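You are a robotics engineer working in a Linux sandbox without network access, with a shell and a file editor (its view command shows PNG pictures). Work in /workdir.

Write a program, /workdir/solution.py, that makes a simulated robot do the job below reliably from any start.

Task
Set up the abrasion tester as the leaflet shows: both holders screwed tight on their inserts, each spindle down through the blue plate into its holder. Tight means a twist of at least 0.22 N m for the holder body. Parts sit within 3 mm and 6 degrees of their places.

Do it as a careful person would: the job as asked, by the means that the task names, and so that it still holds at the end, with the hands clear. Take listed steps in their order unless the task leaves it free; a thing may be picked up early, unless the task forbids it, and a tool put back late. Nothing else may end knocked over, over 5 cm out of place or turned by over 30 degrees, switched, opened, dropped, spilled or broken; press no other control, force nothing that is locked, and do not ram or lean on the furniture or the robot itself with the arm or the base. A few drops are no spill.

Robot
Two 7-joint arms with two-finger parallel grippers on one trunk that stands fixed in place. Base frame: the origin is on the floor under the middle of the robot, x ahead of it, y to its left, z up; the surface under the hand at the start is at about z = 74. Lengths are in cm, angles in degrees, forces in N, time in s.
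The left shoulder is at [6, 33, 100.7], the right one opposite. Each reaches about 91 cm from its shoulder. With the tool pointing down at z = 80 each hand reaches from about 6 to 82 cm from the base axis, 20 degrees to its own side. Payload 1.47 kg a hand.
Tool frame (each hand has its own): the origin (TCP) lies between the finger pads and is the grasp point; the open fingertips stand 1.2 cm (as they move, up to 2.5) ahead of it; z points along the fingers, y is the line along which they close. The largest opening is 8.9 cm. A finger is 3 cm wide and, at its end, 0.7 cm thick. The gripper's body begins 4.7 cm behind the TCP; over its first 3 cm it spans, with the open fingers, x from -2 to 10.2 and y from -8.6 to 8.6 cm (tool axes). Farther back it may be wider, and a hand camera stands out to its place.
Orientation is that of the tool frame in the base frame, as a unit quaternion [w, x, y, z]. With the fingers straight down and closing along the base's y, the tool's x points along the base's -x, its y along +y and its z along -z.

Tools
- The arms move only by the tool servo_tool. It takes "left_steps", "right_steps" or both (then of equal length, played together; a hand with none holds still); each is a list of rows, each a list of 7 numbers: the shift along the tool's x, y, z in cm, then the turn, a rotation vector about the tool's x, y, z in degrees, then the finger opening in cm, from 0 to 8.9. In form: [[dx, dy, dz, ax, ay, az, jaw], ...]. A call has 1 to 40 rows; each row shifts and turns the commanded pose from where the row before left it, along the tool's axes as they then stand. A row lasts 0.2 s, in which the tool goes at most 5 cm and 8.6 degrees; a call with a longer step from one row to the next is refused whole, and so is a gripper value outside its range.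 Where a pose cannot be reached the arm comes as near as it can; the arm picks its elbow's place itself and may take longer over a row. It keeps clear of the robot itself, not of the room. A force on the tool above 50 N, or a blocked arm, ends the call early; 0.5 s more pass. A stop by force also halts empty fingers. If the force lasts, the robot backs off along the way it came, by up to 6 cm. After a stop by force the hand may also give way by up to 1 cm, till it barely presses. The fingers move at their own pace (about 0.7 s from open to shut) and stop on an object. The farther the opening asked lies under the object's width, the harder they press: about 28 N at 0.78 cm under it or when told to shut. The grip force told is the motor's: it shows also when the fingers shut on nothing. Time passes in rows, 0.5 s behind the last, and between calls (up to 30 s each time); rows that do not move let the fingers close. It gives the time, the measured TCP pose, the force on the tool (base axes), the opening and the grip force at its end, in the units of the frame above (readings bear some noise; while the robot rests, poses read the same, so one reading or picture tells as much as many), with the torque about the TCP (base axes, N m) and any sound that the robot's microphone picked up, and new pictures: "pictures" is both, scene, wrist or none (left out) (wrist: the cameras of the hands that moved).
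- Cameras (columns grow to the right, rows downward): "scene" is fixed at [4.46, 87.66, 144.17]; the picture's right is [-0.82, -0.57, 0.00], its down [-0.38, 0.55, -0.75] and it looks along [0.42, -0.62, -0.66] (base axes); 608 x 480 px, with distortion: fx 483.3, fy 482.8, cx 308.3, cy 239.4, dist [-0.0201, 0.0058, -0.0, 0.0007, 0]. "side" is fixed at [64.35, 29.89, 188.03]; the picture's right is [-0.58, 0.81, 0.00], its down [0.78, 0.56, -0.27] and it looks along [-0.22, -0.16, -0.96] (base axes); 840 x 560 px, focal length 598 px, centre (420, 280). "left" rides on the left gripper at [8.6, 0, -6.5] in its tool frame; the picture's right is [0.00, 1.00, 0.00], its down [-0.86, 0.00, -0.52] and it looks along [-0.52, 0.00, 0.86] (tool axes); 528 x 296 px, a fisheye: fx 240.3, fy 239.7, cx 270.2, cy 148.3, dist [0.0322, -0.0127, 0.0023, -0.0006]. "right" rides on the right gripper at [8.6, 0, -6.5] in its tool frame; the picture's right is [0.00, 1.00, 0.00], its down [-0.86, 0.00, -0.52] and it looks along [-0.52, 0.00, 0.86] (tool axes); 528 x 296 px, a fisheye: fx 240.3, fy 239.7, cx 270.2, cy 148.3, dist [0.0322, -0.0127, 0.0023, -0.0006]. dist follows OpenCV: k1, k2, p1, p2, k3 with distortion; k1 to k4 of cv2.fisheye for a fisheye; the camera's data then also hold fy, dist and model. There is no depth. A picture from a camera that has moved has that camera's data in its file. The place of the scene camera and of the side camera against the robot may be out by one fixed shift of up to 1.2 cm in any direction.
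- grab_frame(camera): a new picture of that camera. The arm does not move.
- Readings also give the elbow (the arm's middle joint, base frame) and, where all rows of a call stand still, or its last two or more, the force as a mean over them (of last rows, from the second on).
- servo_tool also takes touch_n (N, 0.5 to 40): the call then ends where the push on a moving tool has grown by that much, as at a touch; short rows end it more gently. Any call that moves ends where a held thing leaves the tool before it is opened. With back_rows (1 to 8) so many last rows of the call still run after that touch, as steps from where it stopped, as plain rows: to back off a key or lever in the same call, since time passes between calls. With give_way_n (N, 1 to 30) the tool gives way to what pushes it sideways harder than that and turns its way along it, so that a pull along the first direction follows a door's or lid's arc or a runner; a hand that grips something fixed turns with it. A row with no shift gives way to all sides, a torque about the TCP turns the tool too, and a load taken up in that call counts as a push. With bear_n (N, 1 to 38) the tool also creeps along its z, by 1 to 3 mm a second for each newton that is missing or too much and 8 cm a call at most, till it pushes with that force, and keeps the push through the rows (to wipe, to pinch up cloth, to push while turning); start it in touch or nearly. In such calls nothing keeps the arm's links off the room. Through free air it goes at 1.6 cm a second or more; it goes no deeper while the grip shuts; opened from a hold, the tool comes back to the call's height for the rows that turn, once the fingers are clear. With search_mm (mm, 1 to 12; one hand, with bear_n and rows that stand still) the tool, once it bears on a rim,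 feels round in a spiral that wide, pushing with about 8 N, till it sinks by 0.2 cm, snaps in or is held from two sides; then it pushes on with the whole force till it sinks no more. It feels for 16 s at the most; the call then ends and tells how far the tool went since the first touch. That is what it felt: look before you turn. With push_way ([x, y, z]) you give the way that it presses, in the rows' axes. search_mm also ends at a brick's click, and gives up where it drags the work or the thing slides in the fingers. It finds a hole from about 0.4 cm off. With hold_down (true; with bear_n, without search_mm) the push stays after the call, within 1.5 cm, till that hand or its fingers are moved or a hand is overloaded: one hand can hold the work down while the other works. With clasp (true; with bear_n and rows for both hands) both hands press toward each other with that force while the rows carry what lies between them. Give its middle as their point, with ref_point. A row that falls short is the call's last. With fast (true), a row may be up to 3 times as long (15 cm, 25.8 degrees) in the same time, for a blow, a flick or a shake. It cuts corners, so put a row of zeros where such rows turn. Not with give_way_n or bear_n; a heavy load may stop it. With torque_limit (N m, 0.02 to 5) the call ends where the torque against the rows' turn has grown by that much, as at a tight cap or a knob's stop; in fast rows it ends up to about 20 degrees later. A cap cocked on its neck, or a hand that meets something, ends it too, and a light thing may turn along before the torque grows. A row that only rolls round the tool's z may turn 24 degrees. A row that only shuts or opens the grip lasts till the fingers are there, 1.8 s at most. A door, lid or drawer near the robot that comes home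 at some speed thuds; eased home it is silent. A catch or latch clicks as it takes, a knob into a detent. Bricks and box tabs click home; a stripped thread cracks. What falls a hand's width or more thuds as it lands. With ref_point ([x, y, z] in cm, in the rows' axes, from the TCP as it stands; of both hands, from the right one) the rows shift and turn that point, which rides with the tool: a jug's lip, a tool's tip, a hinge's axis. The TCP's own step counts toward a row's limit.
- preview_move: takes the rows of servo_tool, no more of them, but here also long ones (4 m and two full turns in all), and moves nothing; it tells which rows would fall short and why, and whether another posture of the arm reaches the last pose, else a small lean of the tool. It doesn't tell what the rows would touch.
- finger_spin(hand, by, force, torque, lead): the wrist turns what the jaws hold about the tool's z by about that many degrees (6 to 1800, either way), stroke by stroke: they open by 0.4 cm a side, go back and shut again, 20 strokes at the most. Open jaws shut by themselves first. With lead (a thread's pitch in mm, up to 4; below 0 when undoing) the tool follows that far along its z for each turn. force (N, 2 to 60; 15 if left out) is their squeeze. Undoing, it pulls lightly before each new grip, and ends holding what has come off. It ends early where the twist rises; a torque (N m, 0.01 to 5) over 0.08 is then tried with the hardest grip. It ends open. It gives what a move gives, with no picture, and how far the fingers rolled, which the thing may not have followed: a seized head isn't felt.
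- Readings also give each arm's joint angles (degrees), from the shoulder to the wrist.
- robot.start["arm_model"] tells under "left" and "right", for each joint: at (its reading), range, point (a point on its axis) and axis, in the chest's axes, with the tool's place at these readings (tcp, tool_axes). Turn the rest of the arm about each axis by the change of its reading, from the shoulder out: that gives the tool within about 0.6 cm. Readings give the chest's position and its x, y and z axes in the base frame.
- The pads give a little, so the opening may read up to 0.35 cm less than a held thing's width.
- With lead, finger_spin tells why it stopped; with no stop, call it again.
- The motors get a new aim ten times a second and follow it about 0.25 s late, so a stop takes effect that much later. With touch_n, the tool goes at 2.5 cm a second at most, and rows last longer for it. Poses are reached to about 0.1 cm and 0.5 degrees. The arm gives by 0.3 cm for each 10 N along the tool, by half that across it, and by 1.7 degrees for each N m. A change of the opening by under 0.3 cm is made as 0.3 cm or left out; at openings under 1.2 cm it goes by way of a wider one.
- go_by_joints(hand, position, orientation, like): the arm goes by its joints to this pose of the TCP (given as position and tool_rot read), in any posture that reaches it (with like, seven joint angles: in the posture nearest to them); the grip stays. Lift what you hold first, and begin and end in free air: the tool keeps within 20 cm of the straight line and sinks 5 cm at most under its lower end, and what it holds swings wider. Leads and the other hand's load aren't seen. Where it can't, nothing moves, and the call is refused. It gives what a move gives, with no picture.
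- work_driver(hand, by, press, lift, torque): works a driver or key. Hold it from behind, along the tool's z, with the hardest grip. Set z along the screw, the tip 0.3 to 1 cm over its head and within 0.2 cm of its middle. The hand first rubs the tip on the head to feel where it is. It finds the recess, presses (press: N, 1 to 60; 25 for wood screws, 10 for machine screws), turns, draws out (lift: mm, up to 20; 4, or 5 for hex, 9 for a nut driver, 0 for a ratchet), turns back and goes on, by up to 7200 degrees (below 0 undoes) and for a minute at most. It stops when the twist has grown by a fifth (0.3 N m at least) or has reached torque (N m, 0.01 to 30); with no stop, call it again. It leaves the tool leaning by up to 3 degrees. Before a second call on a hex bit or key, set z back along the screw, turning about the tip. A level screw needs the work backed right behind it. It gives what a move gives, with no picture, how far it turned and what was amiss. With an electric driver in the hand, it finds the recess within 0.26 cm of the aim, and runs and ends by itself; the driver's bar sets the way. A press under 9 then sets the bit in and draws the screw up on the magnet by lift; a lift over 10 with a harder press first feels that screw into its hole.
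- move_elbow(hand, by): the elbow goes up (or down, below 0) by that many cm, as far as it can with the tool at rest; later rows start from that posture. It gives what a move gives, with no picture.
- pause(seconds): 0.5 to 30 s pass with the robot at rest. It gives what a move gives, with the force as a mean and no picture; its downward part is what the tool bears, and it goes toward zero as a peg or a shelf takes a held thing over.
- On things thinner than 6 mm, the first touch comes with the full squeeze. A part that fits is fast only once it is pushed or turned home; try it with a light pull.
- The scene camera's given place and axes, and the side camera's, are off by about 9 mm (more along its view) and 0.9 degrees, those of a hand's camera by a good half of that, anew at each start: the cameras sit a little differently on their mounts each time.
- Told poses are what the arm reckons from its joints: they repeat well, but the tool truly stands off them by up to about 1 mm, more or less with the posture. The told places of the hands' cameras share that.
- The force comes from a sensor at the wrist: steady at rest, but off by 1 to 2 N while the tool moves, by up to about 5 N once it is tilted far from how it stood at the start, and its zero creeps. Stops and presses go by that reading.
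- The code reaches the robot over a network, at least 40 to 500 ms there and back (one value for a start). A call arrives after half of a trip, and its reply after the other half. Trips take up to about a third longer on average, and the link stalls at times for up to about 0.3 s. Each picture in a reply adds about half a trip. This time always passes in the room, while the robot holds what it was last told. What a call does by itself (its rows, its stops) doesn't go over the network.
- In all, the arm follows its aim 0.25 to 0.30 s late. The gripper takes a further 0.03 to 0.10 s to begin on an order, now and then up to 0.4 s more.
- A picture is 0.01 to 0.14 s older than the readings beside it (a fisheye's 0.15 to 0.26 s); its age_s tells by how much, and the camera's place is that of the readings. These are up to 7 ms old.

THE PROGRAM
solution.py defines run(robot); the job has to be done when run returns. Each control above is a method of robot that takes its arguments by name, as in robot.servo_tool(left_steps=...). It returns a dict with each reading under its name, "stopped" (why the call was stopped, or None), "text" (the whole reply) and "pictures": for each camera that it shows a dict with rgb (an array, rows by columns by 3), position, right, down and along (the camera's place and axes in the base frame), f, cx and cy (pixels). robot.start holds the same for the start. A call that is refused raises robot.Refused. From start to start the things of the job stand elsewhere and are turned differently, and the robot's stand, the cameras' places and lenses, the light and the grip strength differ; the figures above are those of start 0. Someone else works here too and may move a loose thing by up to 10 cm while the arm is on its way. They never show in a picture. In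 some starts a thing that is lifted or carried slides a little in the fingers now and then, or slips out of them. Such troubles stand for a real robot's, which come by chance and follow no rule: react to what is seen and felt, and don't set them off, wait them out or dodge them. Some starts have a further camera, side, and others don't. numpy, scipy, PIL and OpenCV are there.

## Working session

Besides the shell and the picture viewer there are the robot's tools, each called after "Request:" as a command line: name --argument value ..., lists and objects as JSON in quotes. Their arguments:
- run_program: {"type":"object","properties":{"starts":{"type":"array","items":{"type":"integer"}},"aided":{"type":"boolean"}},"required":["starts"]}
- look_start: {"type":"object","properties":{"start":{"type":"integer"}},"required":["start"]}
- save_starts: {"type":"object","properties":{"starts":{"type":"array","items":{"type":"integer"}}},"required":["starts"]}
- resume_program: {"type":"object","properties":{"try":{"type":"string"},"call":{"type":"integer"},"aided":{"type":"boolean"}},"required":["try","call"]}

Start 0 reads:
time: 0.0
left_position: [36.2, 14.95, 109.57]
left_tool_rot: [0.0, 0.0, 1.0, 0.0]
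left_wrist_force: [0.0, 0.0, 0.0]
left_torque: [0.0, 0.0, 0.0]
left_finger_gap: 8.88
left_grasp_force: 0.0
left_joint angles: [61.3, -26.9, -23.0, 119.1, -10.2, 86.0, -138.7]
left_elbow: [3.5, 41.81, 128.99]
right_position: [43.45, -15.94, 102.13]
right_tool_rot: [0.0, 0.0, 1.0, 0.0]
right_wrist_force: [0.0, 0.0, 0.0]
right_torque: [0.0, 0.0, 0.0]
right_finger_gap: 8.88
right_grasp_force: 0.0
right_joint angles: [83.0, -21.7, -50.6, 120.9, -17.3, 73.9, -140.6]
right_elbow: [9.1, -41.21, 129.21]
chest position: [0.0, -0.01, 100.7]
chest axes: [[1.0, -0.0002, 0.0], [0.0002, 1.0, 0.0], [0.0, 0.0, 1.0]]
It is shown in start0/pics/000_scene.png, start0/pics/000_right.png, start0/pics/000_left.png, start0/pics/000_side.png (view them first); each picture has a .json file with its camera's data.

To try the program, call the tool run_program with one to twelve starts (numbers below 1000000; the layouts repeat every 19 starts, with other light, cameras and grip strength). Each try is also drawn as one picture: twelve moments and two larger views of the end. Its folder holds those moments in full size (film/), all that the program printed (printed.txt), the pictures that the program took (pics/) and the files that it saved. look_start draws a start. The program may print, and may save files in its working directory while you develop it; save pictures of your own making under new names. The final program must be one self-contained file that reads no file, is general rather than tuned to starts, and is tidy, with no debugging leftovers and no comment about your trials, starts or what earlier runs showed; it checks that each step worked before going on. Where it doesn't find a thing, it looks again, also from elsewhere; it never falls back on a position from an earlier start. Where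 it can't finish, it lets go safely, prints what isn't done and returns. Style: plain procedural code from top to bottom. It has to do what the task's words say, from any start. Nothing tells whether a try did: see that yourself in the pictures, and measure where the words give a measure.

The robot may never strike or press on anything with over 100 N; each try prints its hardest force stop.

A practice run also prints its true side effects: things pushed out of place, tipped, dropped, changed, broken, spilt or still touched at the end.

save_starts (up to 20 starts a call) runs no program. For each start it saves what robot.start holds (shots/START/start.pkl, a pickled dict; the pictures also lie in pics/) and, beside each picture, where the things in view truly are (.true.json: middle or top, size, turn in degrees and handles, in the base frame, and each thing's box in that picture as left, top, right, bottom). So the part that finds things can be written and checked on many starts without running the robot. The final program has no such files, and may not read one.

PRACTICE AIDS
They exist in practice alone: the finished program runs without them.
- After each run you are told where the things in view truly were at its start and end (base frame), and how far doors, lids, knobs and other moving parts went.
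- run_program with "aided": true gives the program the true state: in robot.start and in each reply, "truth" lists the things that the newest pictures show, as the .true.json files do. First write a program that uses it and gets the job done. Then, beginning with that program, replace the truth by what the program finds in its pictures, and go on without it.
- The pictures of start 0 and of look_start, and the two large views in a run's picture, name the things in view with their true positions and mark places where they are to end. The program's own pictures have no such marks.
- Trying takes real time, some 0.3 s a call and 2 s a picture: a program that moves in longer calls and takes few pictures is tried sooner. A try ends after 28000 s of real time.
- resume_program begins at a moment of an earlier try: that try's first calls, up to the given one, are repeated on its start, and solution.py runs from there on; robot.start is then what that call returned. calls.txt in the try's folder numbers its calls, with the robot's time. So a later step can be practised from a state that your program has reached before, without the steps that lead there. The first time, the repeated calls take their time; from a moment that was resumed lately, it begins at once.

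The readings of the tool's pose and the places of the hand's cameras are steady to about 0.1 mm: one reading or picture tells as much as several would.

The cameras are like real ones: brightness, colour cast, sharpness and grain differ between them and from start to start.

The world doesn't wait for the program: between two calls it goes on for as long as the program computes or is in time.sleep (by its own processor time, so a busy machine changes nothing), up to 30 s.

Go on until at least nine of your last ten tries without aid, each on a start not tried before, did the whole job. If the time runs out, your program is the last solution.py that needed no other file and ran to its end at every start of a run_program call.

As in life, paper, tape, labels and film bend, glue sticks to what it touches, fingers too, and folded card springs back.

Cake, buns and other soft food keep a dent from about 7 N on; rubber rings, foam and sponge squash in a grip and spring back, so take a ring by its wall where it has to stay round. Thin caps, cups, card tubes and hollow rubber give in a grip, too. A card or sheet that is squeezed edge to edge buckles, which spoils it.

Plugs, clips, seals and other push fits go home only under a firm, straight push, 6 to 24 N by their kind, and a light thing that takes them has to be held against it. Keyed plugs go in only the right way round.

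```bash
cd /workdir; ls -laR . | head -60; cat start0/pics/*.json
```

```text
.:
total 16
drwxr-xr-x  4 agent agent 4096 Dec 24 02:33 .
drwxr-xr-x 22 root  root  4096 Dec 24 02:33 ..
drwxr-xr-x  2 agent agent 4096 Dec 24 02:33 pics
drwxr-xr-x  3 agent agent 4096 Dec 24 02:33 start0

./pics:
total 8
drwxr-xr-x 2 agent agent 4096 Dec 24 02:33 .
drwxr-xr-x 4 agent agent 4096 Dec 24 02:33 ..

./start0:
total 12
drwxr-xr-x 3 agent agent 4096 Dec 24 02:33 .
drwxr-xr-x 4 agent agent 4096 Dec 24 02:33 ..
drwxr-xr-x 2 agent agent 4096 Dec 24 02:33 pics

./start0/pics:
total 1600
drwxr-xr-x 2 agent agent   4096 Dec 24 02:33 .
drwxr-xr-x 3 agent agent   4096 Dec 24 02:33 ..
-rw-r--r-- 1 agent agent    270 Jan  1  1970 000_left.json
-rw-r--r-- 1 agent agent 262093 Jan  1  1970 000_left.png
-rw-r--r-- 1 agent agent    272 Jan  1  1970 000_right.json
-rw-r--r-- 1 agent agent 253127 Jan  1  1970 000_right.png
-rw-r--r-- 1 agent agent    271 Jan  1  1970 000_scene.json
-rw-r--r-- 1 agent agent 419394 Jan  1  1970 000_scene.png
-rw-r--r-- 1 agent agent    196 Jan  1  1970 000_side.json
-rw-r--r-- 1 agent agent 674476 Jan  1  1970 000_side.png
{"position": [27.61, 14.96, 115.95], "right": [0.0023, 1.0, 0.0013], "down": [0.8558, -0.0026, 0.5173], "along": [0.5173, -0.0001, -0.8558], "f": 240.3, "cx": 270.2, "cy": 148.3, "fy": 239.7, "dist": [0.0322, -0.0127, 0.0023, -0.0006], "model": "fisheye", "age_s": 0.22}{"position": [34.74, -15.84, 108.48], "right": [0.0025, 1.0, 0.0011], "down": [0.8555, -0.0027, 0.5178], "along": [0.5178, -0.0004, -0.8555], "f": 240.3, "cx": 270.2, "cy": 148.3, "fy": 239.7, "dist": [0.0322, -0.0127, 0.0023, -0.0006], "model": "fisheye", "age_s": 0.212}{"position": [4.46, 87.66, 144.17], "right": [-0.8232, -0.5677, 0.0], "down": [-0.3769, 0.5466, -0.7478], "along":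 [0.4245, -0.6156, -0.664], "f": 483.3, "cx": 308.3, "cy": 239.4, "fy": 482.8, "dist": [-0.0201, 0.0058, -0.0, 0.0007, 0], "model": "radial", "age_s": 0.105}{"position": [64.35, 29.89, 188.03], "right": [-0.5845, 0.8114, 0.0], "down": [0.7809, 0.5625, -0.2716], "along": [-0.2203, -0.1587, -0.9624], "f": 598.3, "cx": 420.0, "cy": 280.0, "age_s": 0.075}
```

View /workdir/start0/pics/000_scene.png

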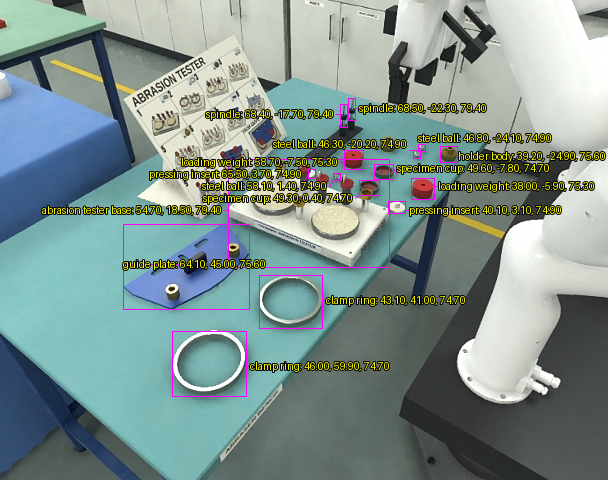

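View /workdir/start0/pics/000_right.png

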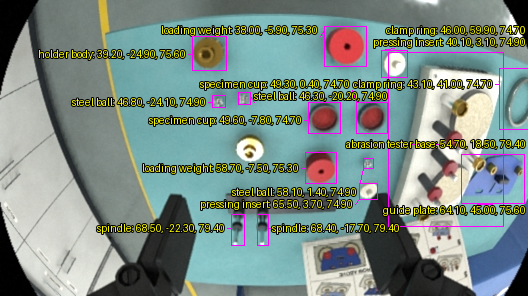

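View /workdir/start0/pics/000_left.png

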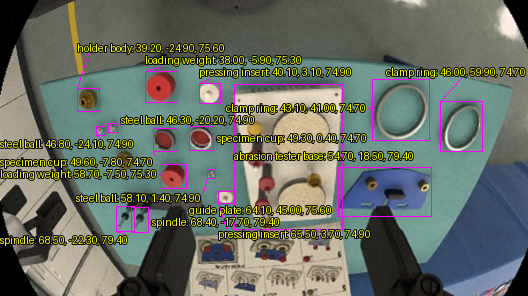

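View /workdir/start0/pics/000_side.png

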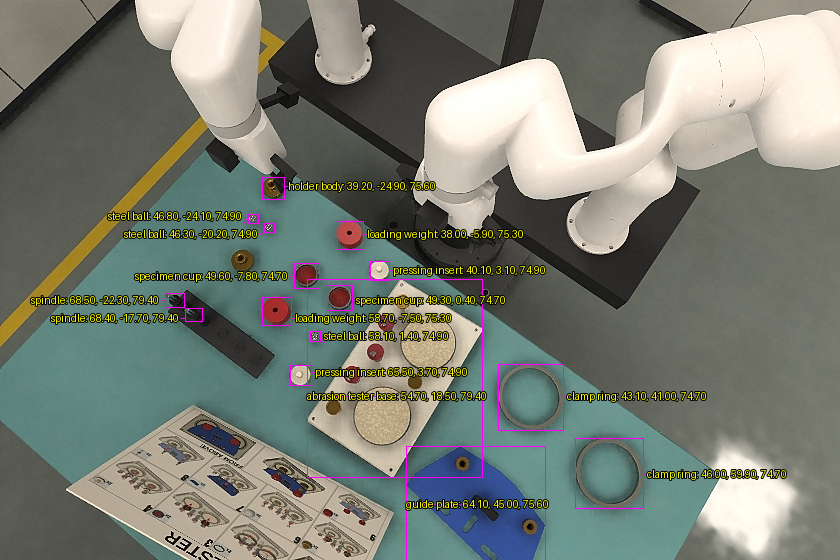

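Request:
save_starts --starts '[0,1,2,3,4,5,6,7,8,9,10,11,12,13,14,15,16,17,18]'

```text
shots/0: start.pkl, pics/000_scene.true.json, pics/000_right.true.json, pics/000_left.true.json, pics/000_side.true.json
shots/1: start.pkl, pics/000_scene.true.json, pics/000_right.true.json, pics/000_left.true.json, pics/000_side.true.json
shots/2: start.pkl, pics/000_scene.true.json, pics/000_right.true.json, pics/000_left.true.json, pics/000_side.true.json
shots/3: start.pkl, pics/000_scene.true.json, pics/000_right.true.json, pics/000_left.true.json, pics/000_side.true.json
shots/4: start.pkl, pics/000_scene.true.json, pics/000_right.true.json, pics/000_left.true.json, pics/000_side.true.json
shots/5: start.pkl, pics/000_scene.true.json, pics/000_right.true.json, pics/000_left.true.json, pics/000_side.true.json
shots/6: start.pkl, pics/000_scene.true.json, pics/000_right.true.json, pics/000_left.true.json, pics/000_side.true.json
shots/7: start.pkl, pics/000_scene.true.json, pics/000_right.true.json, pics/000_left.true.json, pics/000_side.true.json
shots/8: start.pkl, pics/000_scene.true.json, pics/000_right.true.json, pics/000_left.true.json, pics/000_side.true.json
shots/9: start.pkl, pics/000_scene.true.json, pics/000_right.true.json, pics/000_left.true.json, pics/000_side.true.json
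shots/10: start.pkl, pics/000_scene.true.json, pics/000_right.true.json, pics/000_left.true.json, pics/000_side.true.json
shots/11: start.pkl, pics/000_scene.true.json, pics/000_right.true.json, pics/000_left.true.json, pics/000_side.true.json
shots/12: start.pkl, pics/000_scene.true.json, pics/000_right.true.json, pics/000_left.true.json, pics/000_side.true.json
shots/13: start.pkl, pics/000_scene.true.json, pics/000_right.true.json, pics/000_left.true.json, pics/000_side.true.json
shots/14: start.pkl, pics/000_scene.true.json, pics/000_right.true.json, pics/000_left.true.json, pics/000_side.true.json
shots/15: start.pkl, pics/000_scene.true.json, pics/000_right.true.json, pics/000_left.true.json, pics/000_side.true.json
shots/16: start.pkl, pics/000_scene.true.json, pics/000_right.true.json, pics/000_left.true.json, pics/000_side.true.json
shots/17: start.pkl, pics/000_scene.true.json, pics/000_right.true.json, pics/000_left.true.json, pics/000_side.true.json
shots/18: start.pkl, pics/000_scene.true.json, pics/000_right.true.json, pics/000_left.true.json, pics/000_side.true.json
```

```bash
cd /workdir; ls -R shots | head -40; nproc; free -g; python3 -c "import cv2,scipy,numpy,sys;print(cv2.__version__,scipy.__version__,numpy.__version__,sys.version)"; pip list 2>/dev/null | head -50
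```

```text
shots:
0
1
10
11
12
13
14
15
16
17
18
2
3
4
5
6
7
8
9

shots/0:
pics
start.pkl

shots/0/pics:
000_left.json
000_left.png
000_left.true.json
000_right.json
000_right.png
000_right.true.json
000_scene.json
000_scene.png
000_scene.true.json
000_side.json
000_side.png
000_side.true.json

shots/1:
2
               total        used        free      shared  buff/cache   available
Mem:               3           0           3           0           0           3
Swap:              0           0           0
4.12.0 1.16.1 2.3.5 3.13.15 (main, Aug  5 2026, 12:25:43) [GCC 15.3.0]
```

```bash
cd /workdir; python3 -c "
import json,pickle
for c in ['side','left']:
  t=json.load(open(f'shots/0/pics/000_{c}.true.json'))
  print(type(t))
  for x in (t if isinstance(t,list) else t.items()): print(x)
s=pickle.load(open('shots/0/start.pkl','rb'))
for k,v in s.items():
  if k=='pictures':
    for c,p in v.items(): print(c,{a:(b if a!='rgb' else b.shape) for a,b in p.items()})
  else: print(k,v)
"
```

```text
<class 'dict'>
('time_s', 0.0)
('things', [{'name': 'abrasion tester base', 'centre': [54.7, 18.5, 79.4], 'size': [31.6, 18.6, 10.8], 'yaw': -176.0, 'tilt': 0, 'foot_top_z': [74.0, 84.8], 'box': [307, 279, 482, 477]}, {'name': 'guide plate', 'centre': [64.1, 45.0, 75.6], 'size': [25.6, 13.2, 3.2], 'yaw': -96.0, 'tilt': 0, 'foot_top_z': [74.0, 77.2], 'box': [406, 446, 545, 560]}, {'name': 'steel ball', 'centre': [58.1, 1.4, 74.9], 'size': [1.9, 1.9, 1.9], 'yaw': 122.0, 'tilt': 0, 'foot_top_z': [74.0, 75.9], 'box': [310, 331, 320, 341]}, {'name': 'steel ball', 'centre': [46.3, -20.2, 74.9], 'size': [1.9, 1.9, 1.9], 'yaw': -3.0, 'tilt': 0, 'foot_top_z': [74.0, 75.9], 'box': [264, 223, 274, 232]}, {'name': 'steel ball', 'centre': [46.8, -24.1, 74.9], 'size': [1.9, 1.9, 1.9], 'yaw':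 -76.0, 'tilt': 0, 'foot_top_z': [74.0, 75.9], 'box': [248, 214, 258, 223]}, {'name': 'clamp ring', 'centre': [43.1, 41.0, 74.7], 'size': [12.0, 12.0, 1.4], 'yaw': 9.0, 'tilt': 0, 'foot_top_z': [74.0, 75.4], 'box': [498, 364, 563, 430]}, {'name': 'specimen cup', 'centre': [49.3, 0.4, 74.7], 'size': [4.8, 4.8, 1.4], 'yaw': 82.0, 'tilt': 0, 'foot_top_z': [74.0, 75.4], 'box': [327, 285, 352, 310]}, {'name': 'pressing insert', 'centre': [40.1, 3.1, 74.9], 'size': [3.8, 3.8, 1.9], 'yaw': -174.0, 'tilt': 0, 'foot_top_z': [74.0, 75.9], 'box': [370, 261, 389, 280]}, {'name': 'spindle', 'centre': [68.4, -17.7, 79.4], 'size': [2.0, 2.0, 9.6], 'yaw': -89.0, 'tilt': 0, 'foot_top_z': [74.6, 84.2], 'box': [185, 308, 202, 321]}, {'name': 'loading weight', 'centre': [58.7, -7.5, 75.3], 'size': [5.0, 5.0, 2.7], 'yaw': 131.0, 'tilt': 0, 'foot_top_z': [74.0, 76.7], 'box': [262, 297, 291, 325]}, {'name': 'clamp ring', 'centre': [46.0, 59.9, 74.7], 'size': [12.0, 12.0, 1.4], 'yaw': -123.0, 'tilt': 0, 'foot_top_z': [74.0, 75.4], 'box': [575, 438, 643, 508]}, {'name': 'specimen cup', 'centre': [49.6, -7.8, 74.7], 'size': [4.8, 4.8, 1.4], 'yaw': 16.0, 'tilt': 0, 'foot_top_z': [74.0, 75.4], 'box': [294, 263, 319, 288]}, {'name': 'pressing insert', 'centre': [65.5, 3.7, 74.9], 'size': [3.8, 3.8, 1.9], 'yaw': -72.0, 'tilt': 0, 'foot_top_z': [74.0, 75.9], 'box': [290, 365, 311, 385]}, {'name': 'spindle', 'centre': [68.5, -22.3, 79.4], 'size': [2.0, 2.0, 9.6], 'yaw': -89.0, 'tilt': 0, 'foot_top_z': [74.6, 84.2], 'box': [165, 293, 184, 307]}, {'name': 'loading weight', 'centre': [38.0, -5.9, 75.3], 'size': [5.0, 5.0, 2.7], 'yaw': 62.0, 'tilt': 0, 'foot_top_z': [74.0, 76.7], 'box': [337, 221, 363, 249]}, {'name': 'holder body', 'centre': [39.2, -24.9, 75.6], 'size': [4.4, 4.4, 3.3], 'yaw': 97.0, 'tilt':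 0, 'foot_top_z': [74.0, 77.3], 'box': [262, 177, 284, 199]}])
<class 'dict'>
('time_s', 0.0)
('things', [{'name': 'abrasion tester base', 'centre': [54.7, 18.5, 79.4], 'size': [31.6, 18.6, 10.8], 'yaw': -176.0, 'tilt': 0, 'foot_top_z': [74.0, 84.8], 'box': [234, 84, 342, 229]}, {'name': 'guide plate', 'centre': [64.1, 45.0, 75.6], 'size': [25.6, 13.2, 3.2], 'yaw': -96.0, 'tilt': 0, 'foot_top_z': [74.0, 77.2], 'box': [338, 167, 431, 216]}, {'name': 'steel ball', 'centre': [58.1, 1.4, 74.9], 'size': [1.9, 1.9, 1.9], 'yaw': 122.0, 'tilt': 0, 'foot_top_z': [74.0, 75.9], 'box': [207, 169, 215, 178]}, {'name': 'steel ball', 'centre': [46.3, -20.2, 74.9], 'size': [1.9, 1.9, 1.9], 'yaw': -3.0, 'tilt': 0, 'foot_top_z': [74.0, 75.9], 'box': [108, 123, 117, 132]}, {'name': 'steel ball', 'centre': [46.8, -24.1, 74.9], 'size': [1.9, 1.9, 1.9], 'yaw': -76.0, 'tilt': 0, 'foot_top_z': [74.0, 75.9], 'box': [96, 126, 105, 135]}, {'name': 'clamp ring', 'centre': [43.1, 41.0, 74.7], 'size': [12.0, 12.0, 1.4], 'yaw': 9.0, 'tilt': 0, 'foot_top_z': [74.0, 75.4], 'box': [372, 79, 429, 140]}, {'name': 'specimen cup', 'centre': [49.3, 0.4, 74.7], 'size': [4.8, 4.8, 1.4], 'yaw': 82.0, 'tilt': 0, 'foot_top_z': [74.0, 75.4], 'box': [189, 126, 213, 150]}, {'name': 'pressing insert', 'centre': [40.1, 3.1, 74.9], 'size': [3.8, 3.8, 1.9], 'yaw': -174.0, 'tilt': 0, 'foot_top_z': [74.0, 75.9], 'box': [199, 83, 220, 103]}, {'name': 'spindle', 'centre': [68.4, -17.7, 79.4], 'size': [2.0, 2.0, 9.6], 'yaw': -89.0, 'tilt': 0, 'foot_top_z': [74.6, 84.2], 'box': [131, 207, 148, 232]}, {'name': 'loading weight', 'centre': [58.7, -7.5, 75.3], 'size': [5.0, 5.0, 2.7], 'yaw': 131.0, 'tilt': 0, 'foot_top_z': [74.0, 76.7], 'box': [161, 164, 186, 188]}, {'name': 'clamp ring', 'centre': [46.0, 59.9, 74.7], 'size': [12.0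, 12.0, 1.4], 'yaw': -123.0, 'tilt': 0, 'foot_top_z': [74.0, 75.4], 'box': [440, 101, 482, 151]}, {'name': 'specimen cup', 'centre': [49.6, -7.8, 74.7], 'size': [4.8, 4.8, 1.4], 'yaw': 16.0, 'tilt': 0, 'foot_top_z': [74.0, 75.4], 'box': [153, 128, 177, 151]}, {'name': 'pressing insert', 'centre': [65.5, 3.7, 74.9], 'size': [3.8, 3.8, 1.9], 'yaw': -72.0, 'tilt': 0, 'foot_top_z': [74.0, 75.9], 'box': [218, 191, 234, 203]}, {'name': 'spindle', 'centre': [68.5, -22.3, 79.4], 'size': [2.0, 2.0, 9.6], 'yaw': -89.0, 'tilt': 0, 'foot_top_z': [74.6, 84.2], 'box': [116, 206, 134, 231]}, {'name': 'loading weight', 'centre': [38.0, -5.9, 75.3], 'size': [5.0, 5.0, 2.7], 'yaw': 62.0, 'tilt': 0, 'foot_top_z': [74.0, 76.7], 'box': [145, 71, 177, 102]}, {'name': 'holder body', 'centre': [39.2, -24.9, 75.6], 'size': [4.4, 4.4, 3.3], 'yaw': 97.0, 'tilt': 0, 'foot_top_z': [74.0, 77.3], 'box': [77, 88, 99, 111]}])
stopped None
text time: 0.0
left_position: [36.2, 14.95, 109.57]
left_tool_rot: [0.0, 0.0, 1.0, 0.0]
left_wrist_force: [0.0, 0.0, 0.0]
left_torque: [0.0, 0.0, 0.0]
left_finger_gap: 8.88
left_grasp_force: 0.0
left_joint angles: [61.3, -26.9, -23.0, 119.1, -10.2, 86.0, -138.7]
left_elbow: [3.5, 41.81, 128.99]
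right_position: [43.45, -15.94, 102.13]
right_tool_rot: [0.0, 0.0, 1.0, 0.0]
right_wrist_force: [0.0, 0.0, 0.0]
right_torque: [0.0, 0.0, 0.0]
right_finger_gap: 8.88
right_grasp_force: 0.0
right_joint angles: [83.0, -21.7, -50.6, 120.9, -17.3, 73.9, -140.6]
right_elbow: [9.1, -41.21, 129.21]
chest position: [0.0, -0.01, 100.7]
chest axes: [[1.0, -0.0002, 0.0], [0.0002, 1.0, 0.0], [0.0, 0.0, 1.0]]
time 0.0
left_position [36.2, 14.95, 109.57]
left_tool_rot [0.0, 0.0, 1.0, 0.0]
left_wrist_force [0.0, 0.0, 0.0]
left_torque [0.0, 0.0, 0.0]
left_finger_gap 8.88
left_grasp_force 0.0
left_joint angles [61.3, -26.9, -23.0, 119.1, -10.2, 86.0, -138.7]
left_elbow [3.5, 41.81, 128.99]
right_position [43.45, -15.94, 102.13]
right_tool_rot [0.0, 0.0, 1.0, 0.0]
right_wrist_force [0.0, 0.0, 0.0]
right_torque [0.0, 0.0, 0.0]
right_finger_gap 8.88
right_grasp_force 0.0
right_joint angles [83.0, -21.7, -50.6, 120.9, -17.3, 73.9, -140.6]
right_elbow [9.1, -41.21, 129.21]
chest position [0.0, -0.01, 100.7]
chest axes [[1.0, -0.0002, 0.0], [0.0002, 1.0, 0.0], [0.0, 0.0, 1.0]]
scene {'position': array([  4.46,  87.66, 144.17]), 'right': array([-0.8232, -0.5677,  0.    ]), 'down': array([-0.3769,  0.5466, -0.7478]), 'along': array([ 0.4245, -0.6156, -0.664 ]), 'f': 483.3, 'cx': 308.3, 'cy': 239.4, 'fy': 482.8, 'dist': array([-0.0201,  0.0058, -0.    ,  0.0007,  0.    ]), 'model': 'radial', 'age_s': 0.105, 'rgb': (480, 608, 3)}
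right {'position': array([ 34.74, -15.84, 108.48]), 'right': array([0.0025, 1.    , 0.0011]), 'down': array([ 0.8555, -0.0027,  0.5178]), 'along': array([ 5.178e-01, -4.000e-04, -8.555e-01]), 'f': 240.3, 'cx': 270.2, 'cy': 148.3, 'fy': 239.7, 'dist': array([ 0.0322, -0.0127,  0.0023, -0.0006]), 'model': 'fisheye', 'age_s': 0.212, 'rgb': (296, 528, 3)}
left {'position': array([ 27.61,  14.96, 115.95]), 'right': array([0.0023, 1.    , 0.0013]), 'down': array([ 0.8558, -0.0026,  0.5173]), 'along': array([ 5.173e-01, -1.000e-04, -8.558e-01]), 'f': 240.3, 'cx': 270.2, 'cy': 148.3, 'fy': 239.7, 'dist': array([ 0.0322, -0.0127,  0.0023, -0.0006]), 'model': 'fisheye', 'age_s': 0.22, 'rgb': (296, 528, 3)}
side {'position': array([ 64.35,  29.89, 188.03]), 'right': array([-0.5845,  0.8114,  0.    ]), 'down': array([ 0.7809,  0.5625, -0.2716]), 'along': array([-0.2203, -0.1587, -0.9624]), 'f': 598.3, 'cx': 420.0, 'cy': 280.0, 'age_s': 0.075, 'rgb': (560, 840, 3)}
arm_model {'left': {'at': [61.32, -26.88, -23.03, 119.08, -10.21, 86.01, -138.7], 'range': [[-175.0, 175.0], [-116.0, 118.0], [-175.0, 175.0], [-3.0, 181.0], [-175.0, 175.0], [-95.0, 178.0], [-175.0, 175.0]], 'point': [[6.0, 33.0, 0.0], [6.0, 33.0, 0.0], [-0.36, 44.62, 26.13], [3.51, 41.83, 28.32], [30.5, 19.97, 33.53], [30.5, 19.97, 33.53], [36.21, 14.96, 23.83]], 'axis': [[0.0, 0.0, -1.0], [0.8773, 0.48, 0.0], [0.217, -0.3966, -0.892], [0.6399, 0.7478, -0.1769], [-0.7497, 0.6581, 0.0699], [0.6597, 0.7516, -0.0001], [0.0004, -0.0002, 1.0]], 'slides': [False, False, False, False, False, False, False], 'tcp': [36.2, 14.96, 8.85], 'tool_axes': [[-1.0, -0.0004, 0.0004], [-0.0004, 1.0, 0.0002], [-0.0004, 0.0002, -1.0]]}, 'right': {'at': [83.01, -21.66, -50.61, 120.92, -17.27, 73.93, -140.61], 'range': [[-175.0, 175.0], [-116.0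, 118.0], [-175.0, 175.0], [-3.0, 181.0], [-175.0, 175.0], [-95.0, 178.0], [-175.0, 175.0]], 'point': [[6.0, -33.0, 0.0], [6.0, -33.0, 0.0], [4.68, -43.73, 27.23], [9.09, -41.15, 28.46], [37.57, -20.74, 26.1], [37.57, -20.74, 26.1], [43.44, -15.92, 16.4]], 'axis': [[0.0, 0.0, 1.0], [-0.9926, 0.1216, 0.0], [-0.0449, -0.3663, 0.9294], [-0.5426, 0.7901, 0.2852], [0.7426, 0.6099, -0.2767], [-0.6347, 0.7728, -0.0001], [0.0001, 0.0, -1.0]], 'slides': [False, False, False, False, False, False, False], 'tcp': [43.44, -15.92, 1.42], 'tool_axes': [[-1.0, 0.0, -0.0001], [0.0, 1.0, 0.0], [0.0001, 0.0, -1.0]]}}
```

```bash
cd /workdir; mkdir -p v; python3 -c "
import cv2
im=cv2.imread('shots/0/pics/000_scene.png')
cv2.imwrite('v/a.png',cv2.resize(im[20:400,100:480],None,fx=3.2,fy=3.2,interpolation=cv2.INTER_CUBIC))
im=cv2.imread('shots/0/pics/000_side.png')
cv2.imwrite('v/b.png',cv2.resize(im[150:560,50:680],None,fx=2.4,fy=2.4,interpolation=cv2.INTER_CUBIC))
"
```

```text
(no output)
```

View /workdir/v/a.png

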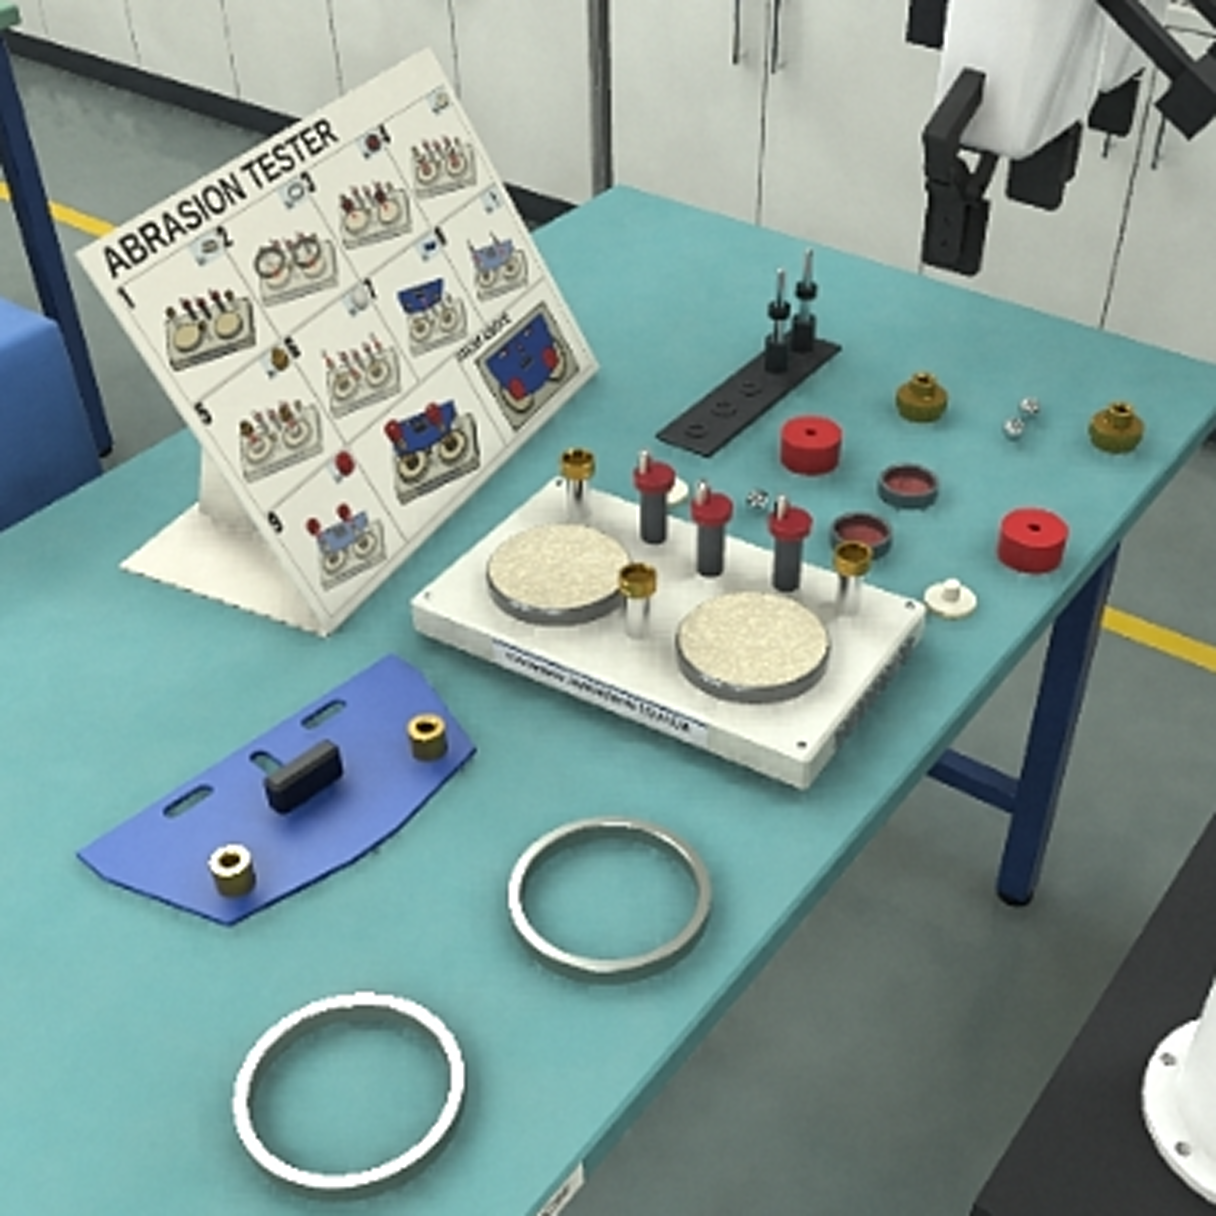

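View /workdir/v/b.png

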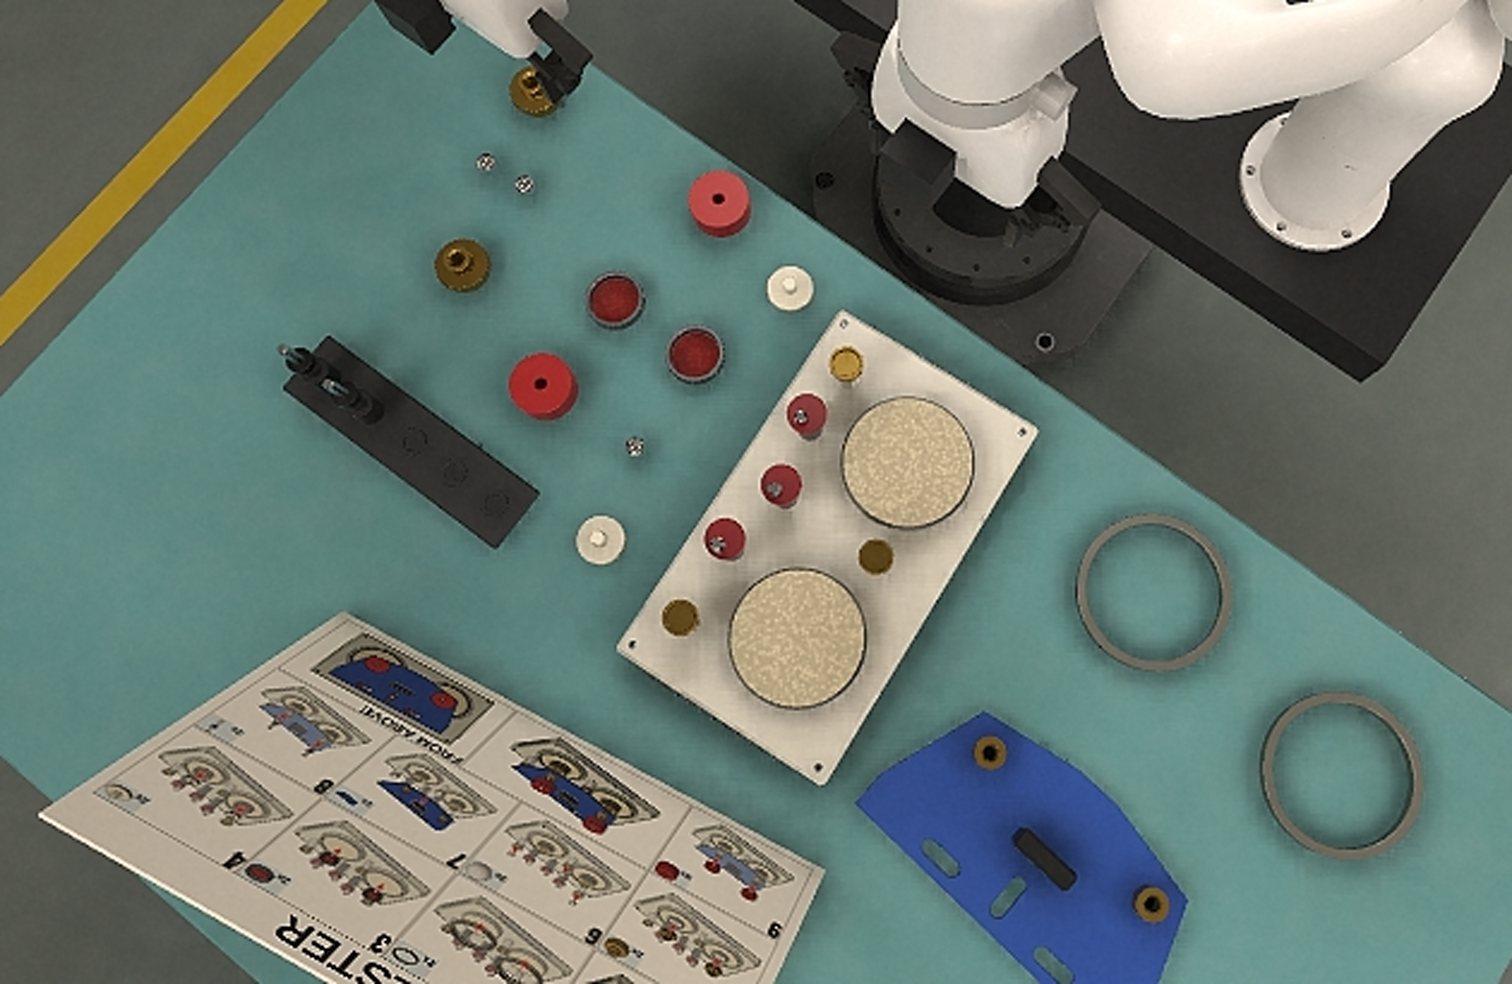

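```bash
cd /workdir; cat > truth.py <<'E'
import json,glob,pickle,numpy as np
def truth(s):
    out=[]
    for f in glob.glob(f'/workdir/shots/{s}/pics/*.true.json'):
        for t in json.load(open(f))['things']:
            if not any(o['name']==t['name'] and np.allclose(o['centre'],t['centre'],atol=.2) for o in out): out.append(t)
    return sorted(out,key=lambda t:t['name'])
if __name__=='__main__':
  for s in range(19):
    st=pickle.load(open(f'shots/{s}/start.pkl','rb'))
    print('==',s,st['left_position'],st['right_position'],st['chest position'],list(st['pictures']),np.round(st['pictures']['scene']['position']))
    T=truth(s)
    names=sorted(set(t['name'] for t in T))
    print('  '+'; '.join(n.split()[-1]+' '+' '.join(f"({t['centre'][0]:.0f},{t['centre'][1]:.0f}"+(f",y{t['yaw']:.0f},z{t['foot_top_z'][0]},{t['size']}" if n[0] in 'ag' else '')+')' for t in T if t['name']==n) for n in names))
E
python3 truth.py
python3 -c "
import cv2,numpy as np
ims=[cv2.imread(f'shots/{s}/pics/000_scene.png') for s in range(1,10)]
cv2.imwrite('v/a.png',np.vstack([np.hstack(ims[i:i+3]) for i in (0,3,6)]))
"
```

```text
== 0 [36.2, 14.95, 109.57] [43.45, -15.94, 102.13] [0.0, -0.01, 100.7] ['scene', 'right', 'left', 'side'] [  4.  88. 144.]
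  base (55,18,y-176,z74.0,[31.6, 18.6, 10.8]); ring (43,41) (46,60); plate (64,45,y-96,z74.0,[25.6, 13.2, 3.2]); body (39,-25); weight (59,-8) (38,-6); insert (40,3) (66,4); cup (49,0) (50,-8); spindle (68,-18) (68,-22); ball (58,1) (46,-20) (47,-24)
== 1 [41.23, 21.01, 105.54] [36.14, -15.19, 109.79] [0.02, 0.01, 100.69] ['scene', 'right', 'left', 'side'] [ 80. -51. 155.]
  base (60,27,y-179,z74.0,[31.6, 18.6, 10.8]); ring (50,45) (46,69); plate (74,59,y-21,z74.0,[25.6, 13.2, 3.2]); body (46,-6); weight (48,11) (65,-14); insert (55,12) (71,-25); cup (81,-17) (52,-18); spindle (74,-13) (74,-18); ball (71,7) (78,10) (66,3)
== 2 [41.48, 44.08, 109.26] [38.92, -3.89, 105.73] [0.0, 0.01, 100.7] ['scene', 'right', 'left', 'side'] [ 23. -51. 140.]
  base (44,26,y-90,z74.0,[31.6, 18.6, 10.8]); ring (35,53) (39,70); plate (56,63,y-83,z74.0,[25.6, 13.2, 3.2]); body (40,3); weight (59,28) (32,-8); insert (49,-8) (42,-7); cup (29,40) (28,25); spindle (58,-8) (58,-13); ball (63,16) (67,1) (65,-6)
== 3 [37.17, 12.39, 107.42] [39.2, -24.61, 108.79] [-0.0, 0.02, 100.71] ['scene', 'right', 'left', 'side'] [  8. 120. 173.]
  base (56,12,y-88,z74.0,[31.6, 18.6, 10.8]); ring (50,36) (47,59); plate (72,51,y75,z74.0,[25.6, 13.2, 3.2]); body (40,4); weight (76,-40) (67,-38); insert (51,-27) (73,7); cup (50,-14) (60,-23); spindle (72,-26) (72,-30); ball (59,-18) (45,-27) (75,15)
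== 4 [35.82, 15.72, 109.02] [37.08, -12.56, 107.99] [-0.0, -0.01, 100.69] ['scene', 'right', 'left', 'side'] [ 11.  77. 171.]
  base (53,22,y-90,z74.0,[31.6, 18.6, 10.8]); ring (47,50) (44,69); plate (65,62,y-97,z74.0,[25.6, 13.2, 3.2]); body (68,-19); weight (51,-3) (59,-0); insert (44,-16) (39,10); cup (42,0) (42,-27); spindle (76,-13) (76,-18); ball (54,-11) (65,-12) (48,-26)
== 5 [43.8, 15.05, 103.47] [40.02, -23.2, 109.03] [0.0, -0.02, 100.68] ['scene', 'right', 'left', 'side'] [113. -49. 146.]
  base (54,13,y-87,z74.0,[31.6, 18.6, 10.8]); ring (54,40) (53,57); plate (71,54,y93,z74.0,[25.6, 13.2, 3.2]); body (40,-32); weight (51,-15) (88,-21); insert (39,20) (76,-17); cup (44,-22) (39,-1); spindle (61,-24) (61,-28); ball (70,-7) (70,4) (39,-17)
== 6 [40.14, 23.06, 103.43] [42.99, -17.2, 102.98] [-0.0, -0.0, 100.69] ['scene', 'right', 'left', 'side'] [-17. -28. 157.]
  base (45,23,y-85,z74.0,[31.6, 18.6, 10.8]); ring (36,51) (32,69); plate (69,60,y41,z74.0,[25.6, 13.2, 3.2]); body (45,-23); weight (28,12) (35,-13); insert (45,-9) (26,-18); cup (32,-2) (42,1); spindle (56,-10) (55,-15); ball (28,4) (54,-5) (30,-28)
== 7 [46.14, 3.46, 97.45] [39.08, -24.77, 107.87] [-0.01, -0.01, 100.72] ['scene', 'right', 'left', 'side'] [110. -57. 144.]
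  base (49,12,y175,z74.0,[31.6, 18.6, 10.8]); ring (44,36) (39,57); plate (67,49,y160,z74.0,[25.6, 13.2, 3.2]); body (36,-25); weight (82,-19) (50,-28); insert (49,-38) (36,-35); cup (49,-20) (54,-5); spindle (64,-17) (63,-22); ball (39,-6) (39,-11) (34,-19)
== 8 [44.57, 12.38, 105.9] [41.22, -20.95, 107.62] [-0.0, 0.01, 100.72] ['scene', 'right', 'left', 'side'] [ 95.  50. 170.]
  base (43,12,y-90,z74.0,[31.6, 18.6, 10.8]); ring (35,41) (37,60); plate (62,49,y179,z74.0,[25.6, 13.2, 3.2]); body (48,-30); weight (37,-10) (34,-18); insert (29,3) (40,-22); cup (28,23) (59,0); spindle (58,-23) (58,-28); ball (62,8) (28,-17) (47,-21)
== 9 [34.79, 18.01, 109.96] [44.84, -11.45, 105.08] [0.01, 0.01, 100.7] ['scene', 'right', 'left', 'side'] [-14. -25. 166.]
  base (36,27,y-88,z74.0,[31.6, 18.6, 10.8]); ring (34,52) (34,73); plate (52,63,y-87,z74.0,[25.6, 13.2, 3.2]); body (42,4); weight (33,-5) (45,-22); insert (22,25) (61,-5); cup (24,-12) (35,-26); spindle (53,-9) (52,-13); ball (53,26) (24,-1) (23,4)
== 10 [42.02, 19.36, 107.18] [44.53, -67.35, 104.39] [0.01, -0.01, 100.71] ['scene', 'right', 'left', 'side'] [ 86. -70. 175.]
  base (53,17,y-90,z74.0,[31.6, 18.6, 10.8]); ring (44,45) (46,64); plate (72,58,y-157,z74.0,[25.6, 13.2, 3.2]); body (47,-30); weight (38,16) (56,-31); insert (38,3) (58,-9); cup (68,21) (66,-32); spindle (68,-14) (68,-19); ball (70,-4) (78,-24) (57,-25)
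== 11 [37.99, 26.42, 108.49] [47.59, -12.0, 104.83] [-0.0, 0.0, 100.69] ['scene', 'right', 'left', 'side'] [105.  20. 174.]
  base (44,23,y-93,z74.0,[31.6, 18.6, 10.8]); ring (34,50) (33,71); plate (57,60,y-58,z74.0,[25.6, 13.2, 3.2]); body (36,-17); weight (48,-5) (50,-22); insert (28,-8) (37,-3); cup (28,14) (32,-27); spindle (58,-13) (58,-18); ball (58,8) (49,3) (34,3)
== 12 [42.11, 19.13, 103.08] [45.02, -10.66, 103.35] [0.01, -0.02, 100.69] ['scene', 'right', 'left', 'side'] [ 38. 112. 149.]
  base (58,27,y-90,z74.0,[31.6, 18.6, 10.8]); ring (54,56) (56,76); plate (77,57,y0,z74.0,[25.6, 13.2, 3.2]); body (65,-21); weight (63,3) (66,-8); insert (52,-3) (44,12); cup (46,5) (73,25); spindle (75,-6) (75,-11); ball (78,14) (47,-6) (82,-11)
== 13 [42.85, 33.13, 106.58] [38.39, -7.61, 108.17] [-0.0, -0.0, 100.71] ['scene', 'right', 'left', 'side'] [ 29. 110. 149.]
  base (45,28,y-10,z74.0,[31.6, 18.6, 10.8]); ring (34,55) (40,74); plate (63,60,y5,z74.0,[25.6, 13.2, 3.2]); body (36,-19); weight (50,8) (47,-22); insert (37,-1) (43,-1); cup (33,8) (36,-8); spindle (58,-8) (58,-13); ball (75,-5) (66,0) (27,-7)
== 14 [38.4, 7.96, 107.23] [43.41, -26.63, 109.36] [0.02, 0.02, 100.69] ['scene', 'right', 'left', 'side'] [ -6. -42. 160.]
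  base (47,14,y-4,z74.0,[31.6, 18.6, 10.8]); ring (40,35) (47,56); plate (66,50,y80,z74.0,[25.6, 13.2, 3.2]); body (41,-26); weight (60,-3) (50,-26); insert (42,-37) (42,-18); cup (34,-34) (44,-6); spindle (64,-24) (63,-29); ball (56,-23) (35,-10) (51,-6)
== 15 [38.7, 25.43, 105.0] [45.08, -10.43, 99.97] [0.01, 0.0, 100.7] ['scene', 'right', 'left', 'side'] [108.   0. 151.]
  base (40,25,y2,z74.0,[31.6, 18.6, 10.8]); ring (43,44) (43,63); plate (60,61,y-102,z74.0,[25.6, 13.2, 3.2]); body (37,-12); weight (38,4) (46,-14); insert (50,9) (33,-4); cup (25,10) (42,-4); spindle (56,-14) (56,-19); ball (44,12) (60,18) (32,4)
== 16 [43.28, 16.39, 105.95] [48.61, -22.68, 99.98] [-0.01, -0.01, 100.72] ['scene', 'right', 'left', 'side'] [105.  27. 174.]
  base (49,18,y-90,z74.0,[31.6, 18.6, 10.8]); ring (43,43) (42,61); plate (71,55,y-40,z74.0,[25.6, 13.2, 3.2]); body (43,-34); weight (53,-13) (40,-21); insert (34,-10) (32,-21); cup (42,-10) (34,10); spindle (64,-18) (64,-23); ball (66,1) (63,20) (70,-9)
== 17 [45.57, 8.1, 102.93] [42.19, -32.69, 101.36] [0.01, 0.0, 100.69] ['scene', 'right', 'left', 'side'] [-40. 143. 178.]
  base (48,13,y-86,z74.0,[31.6, 18.6, 10.8]); ring (44,38) (36,60); plate (71,45,y11,z74.0,[25.6, 13.2, 3.2]); body (60,-41); weight (44,-25) (64,3); insert (46,-36) (71,-34); cup (53,-13) (36,-15); spindle (64,-21) (64,-26); ball (46,-10) (65,-8) (59,-34)
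== 18 [40.23, 22.84, 109.37] [48.35, -10.48, 99.92] [-0.02, -0.01, 100.7] ['scene', 'right', 'left', 'side'] [110.   7. 169.]
  base (46,28,y87,z74.0,[31.6, 18.6, 10.8]); ring (35,56) (38,75); plate (64,66,y-6,z74.0,[25.6, 13.2, 3.2]); body (30,-19); weight (36,-5) (48,-14); insert (31,22) (64,-18); cup (37,7) (47,6); spindle (56,-12) (56,-16); ball (73,-2) (61,26) (43,-5)
```

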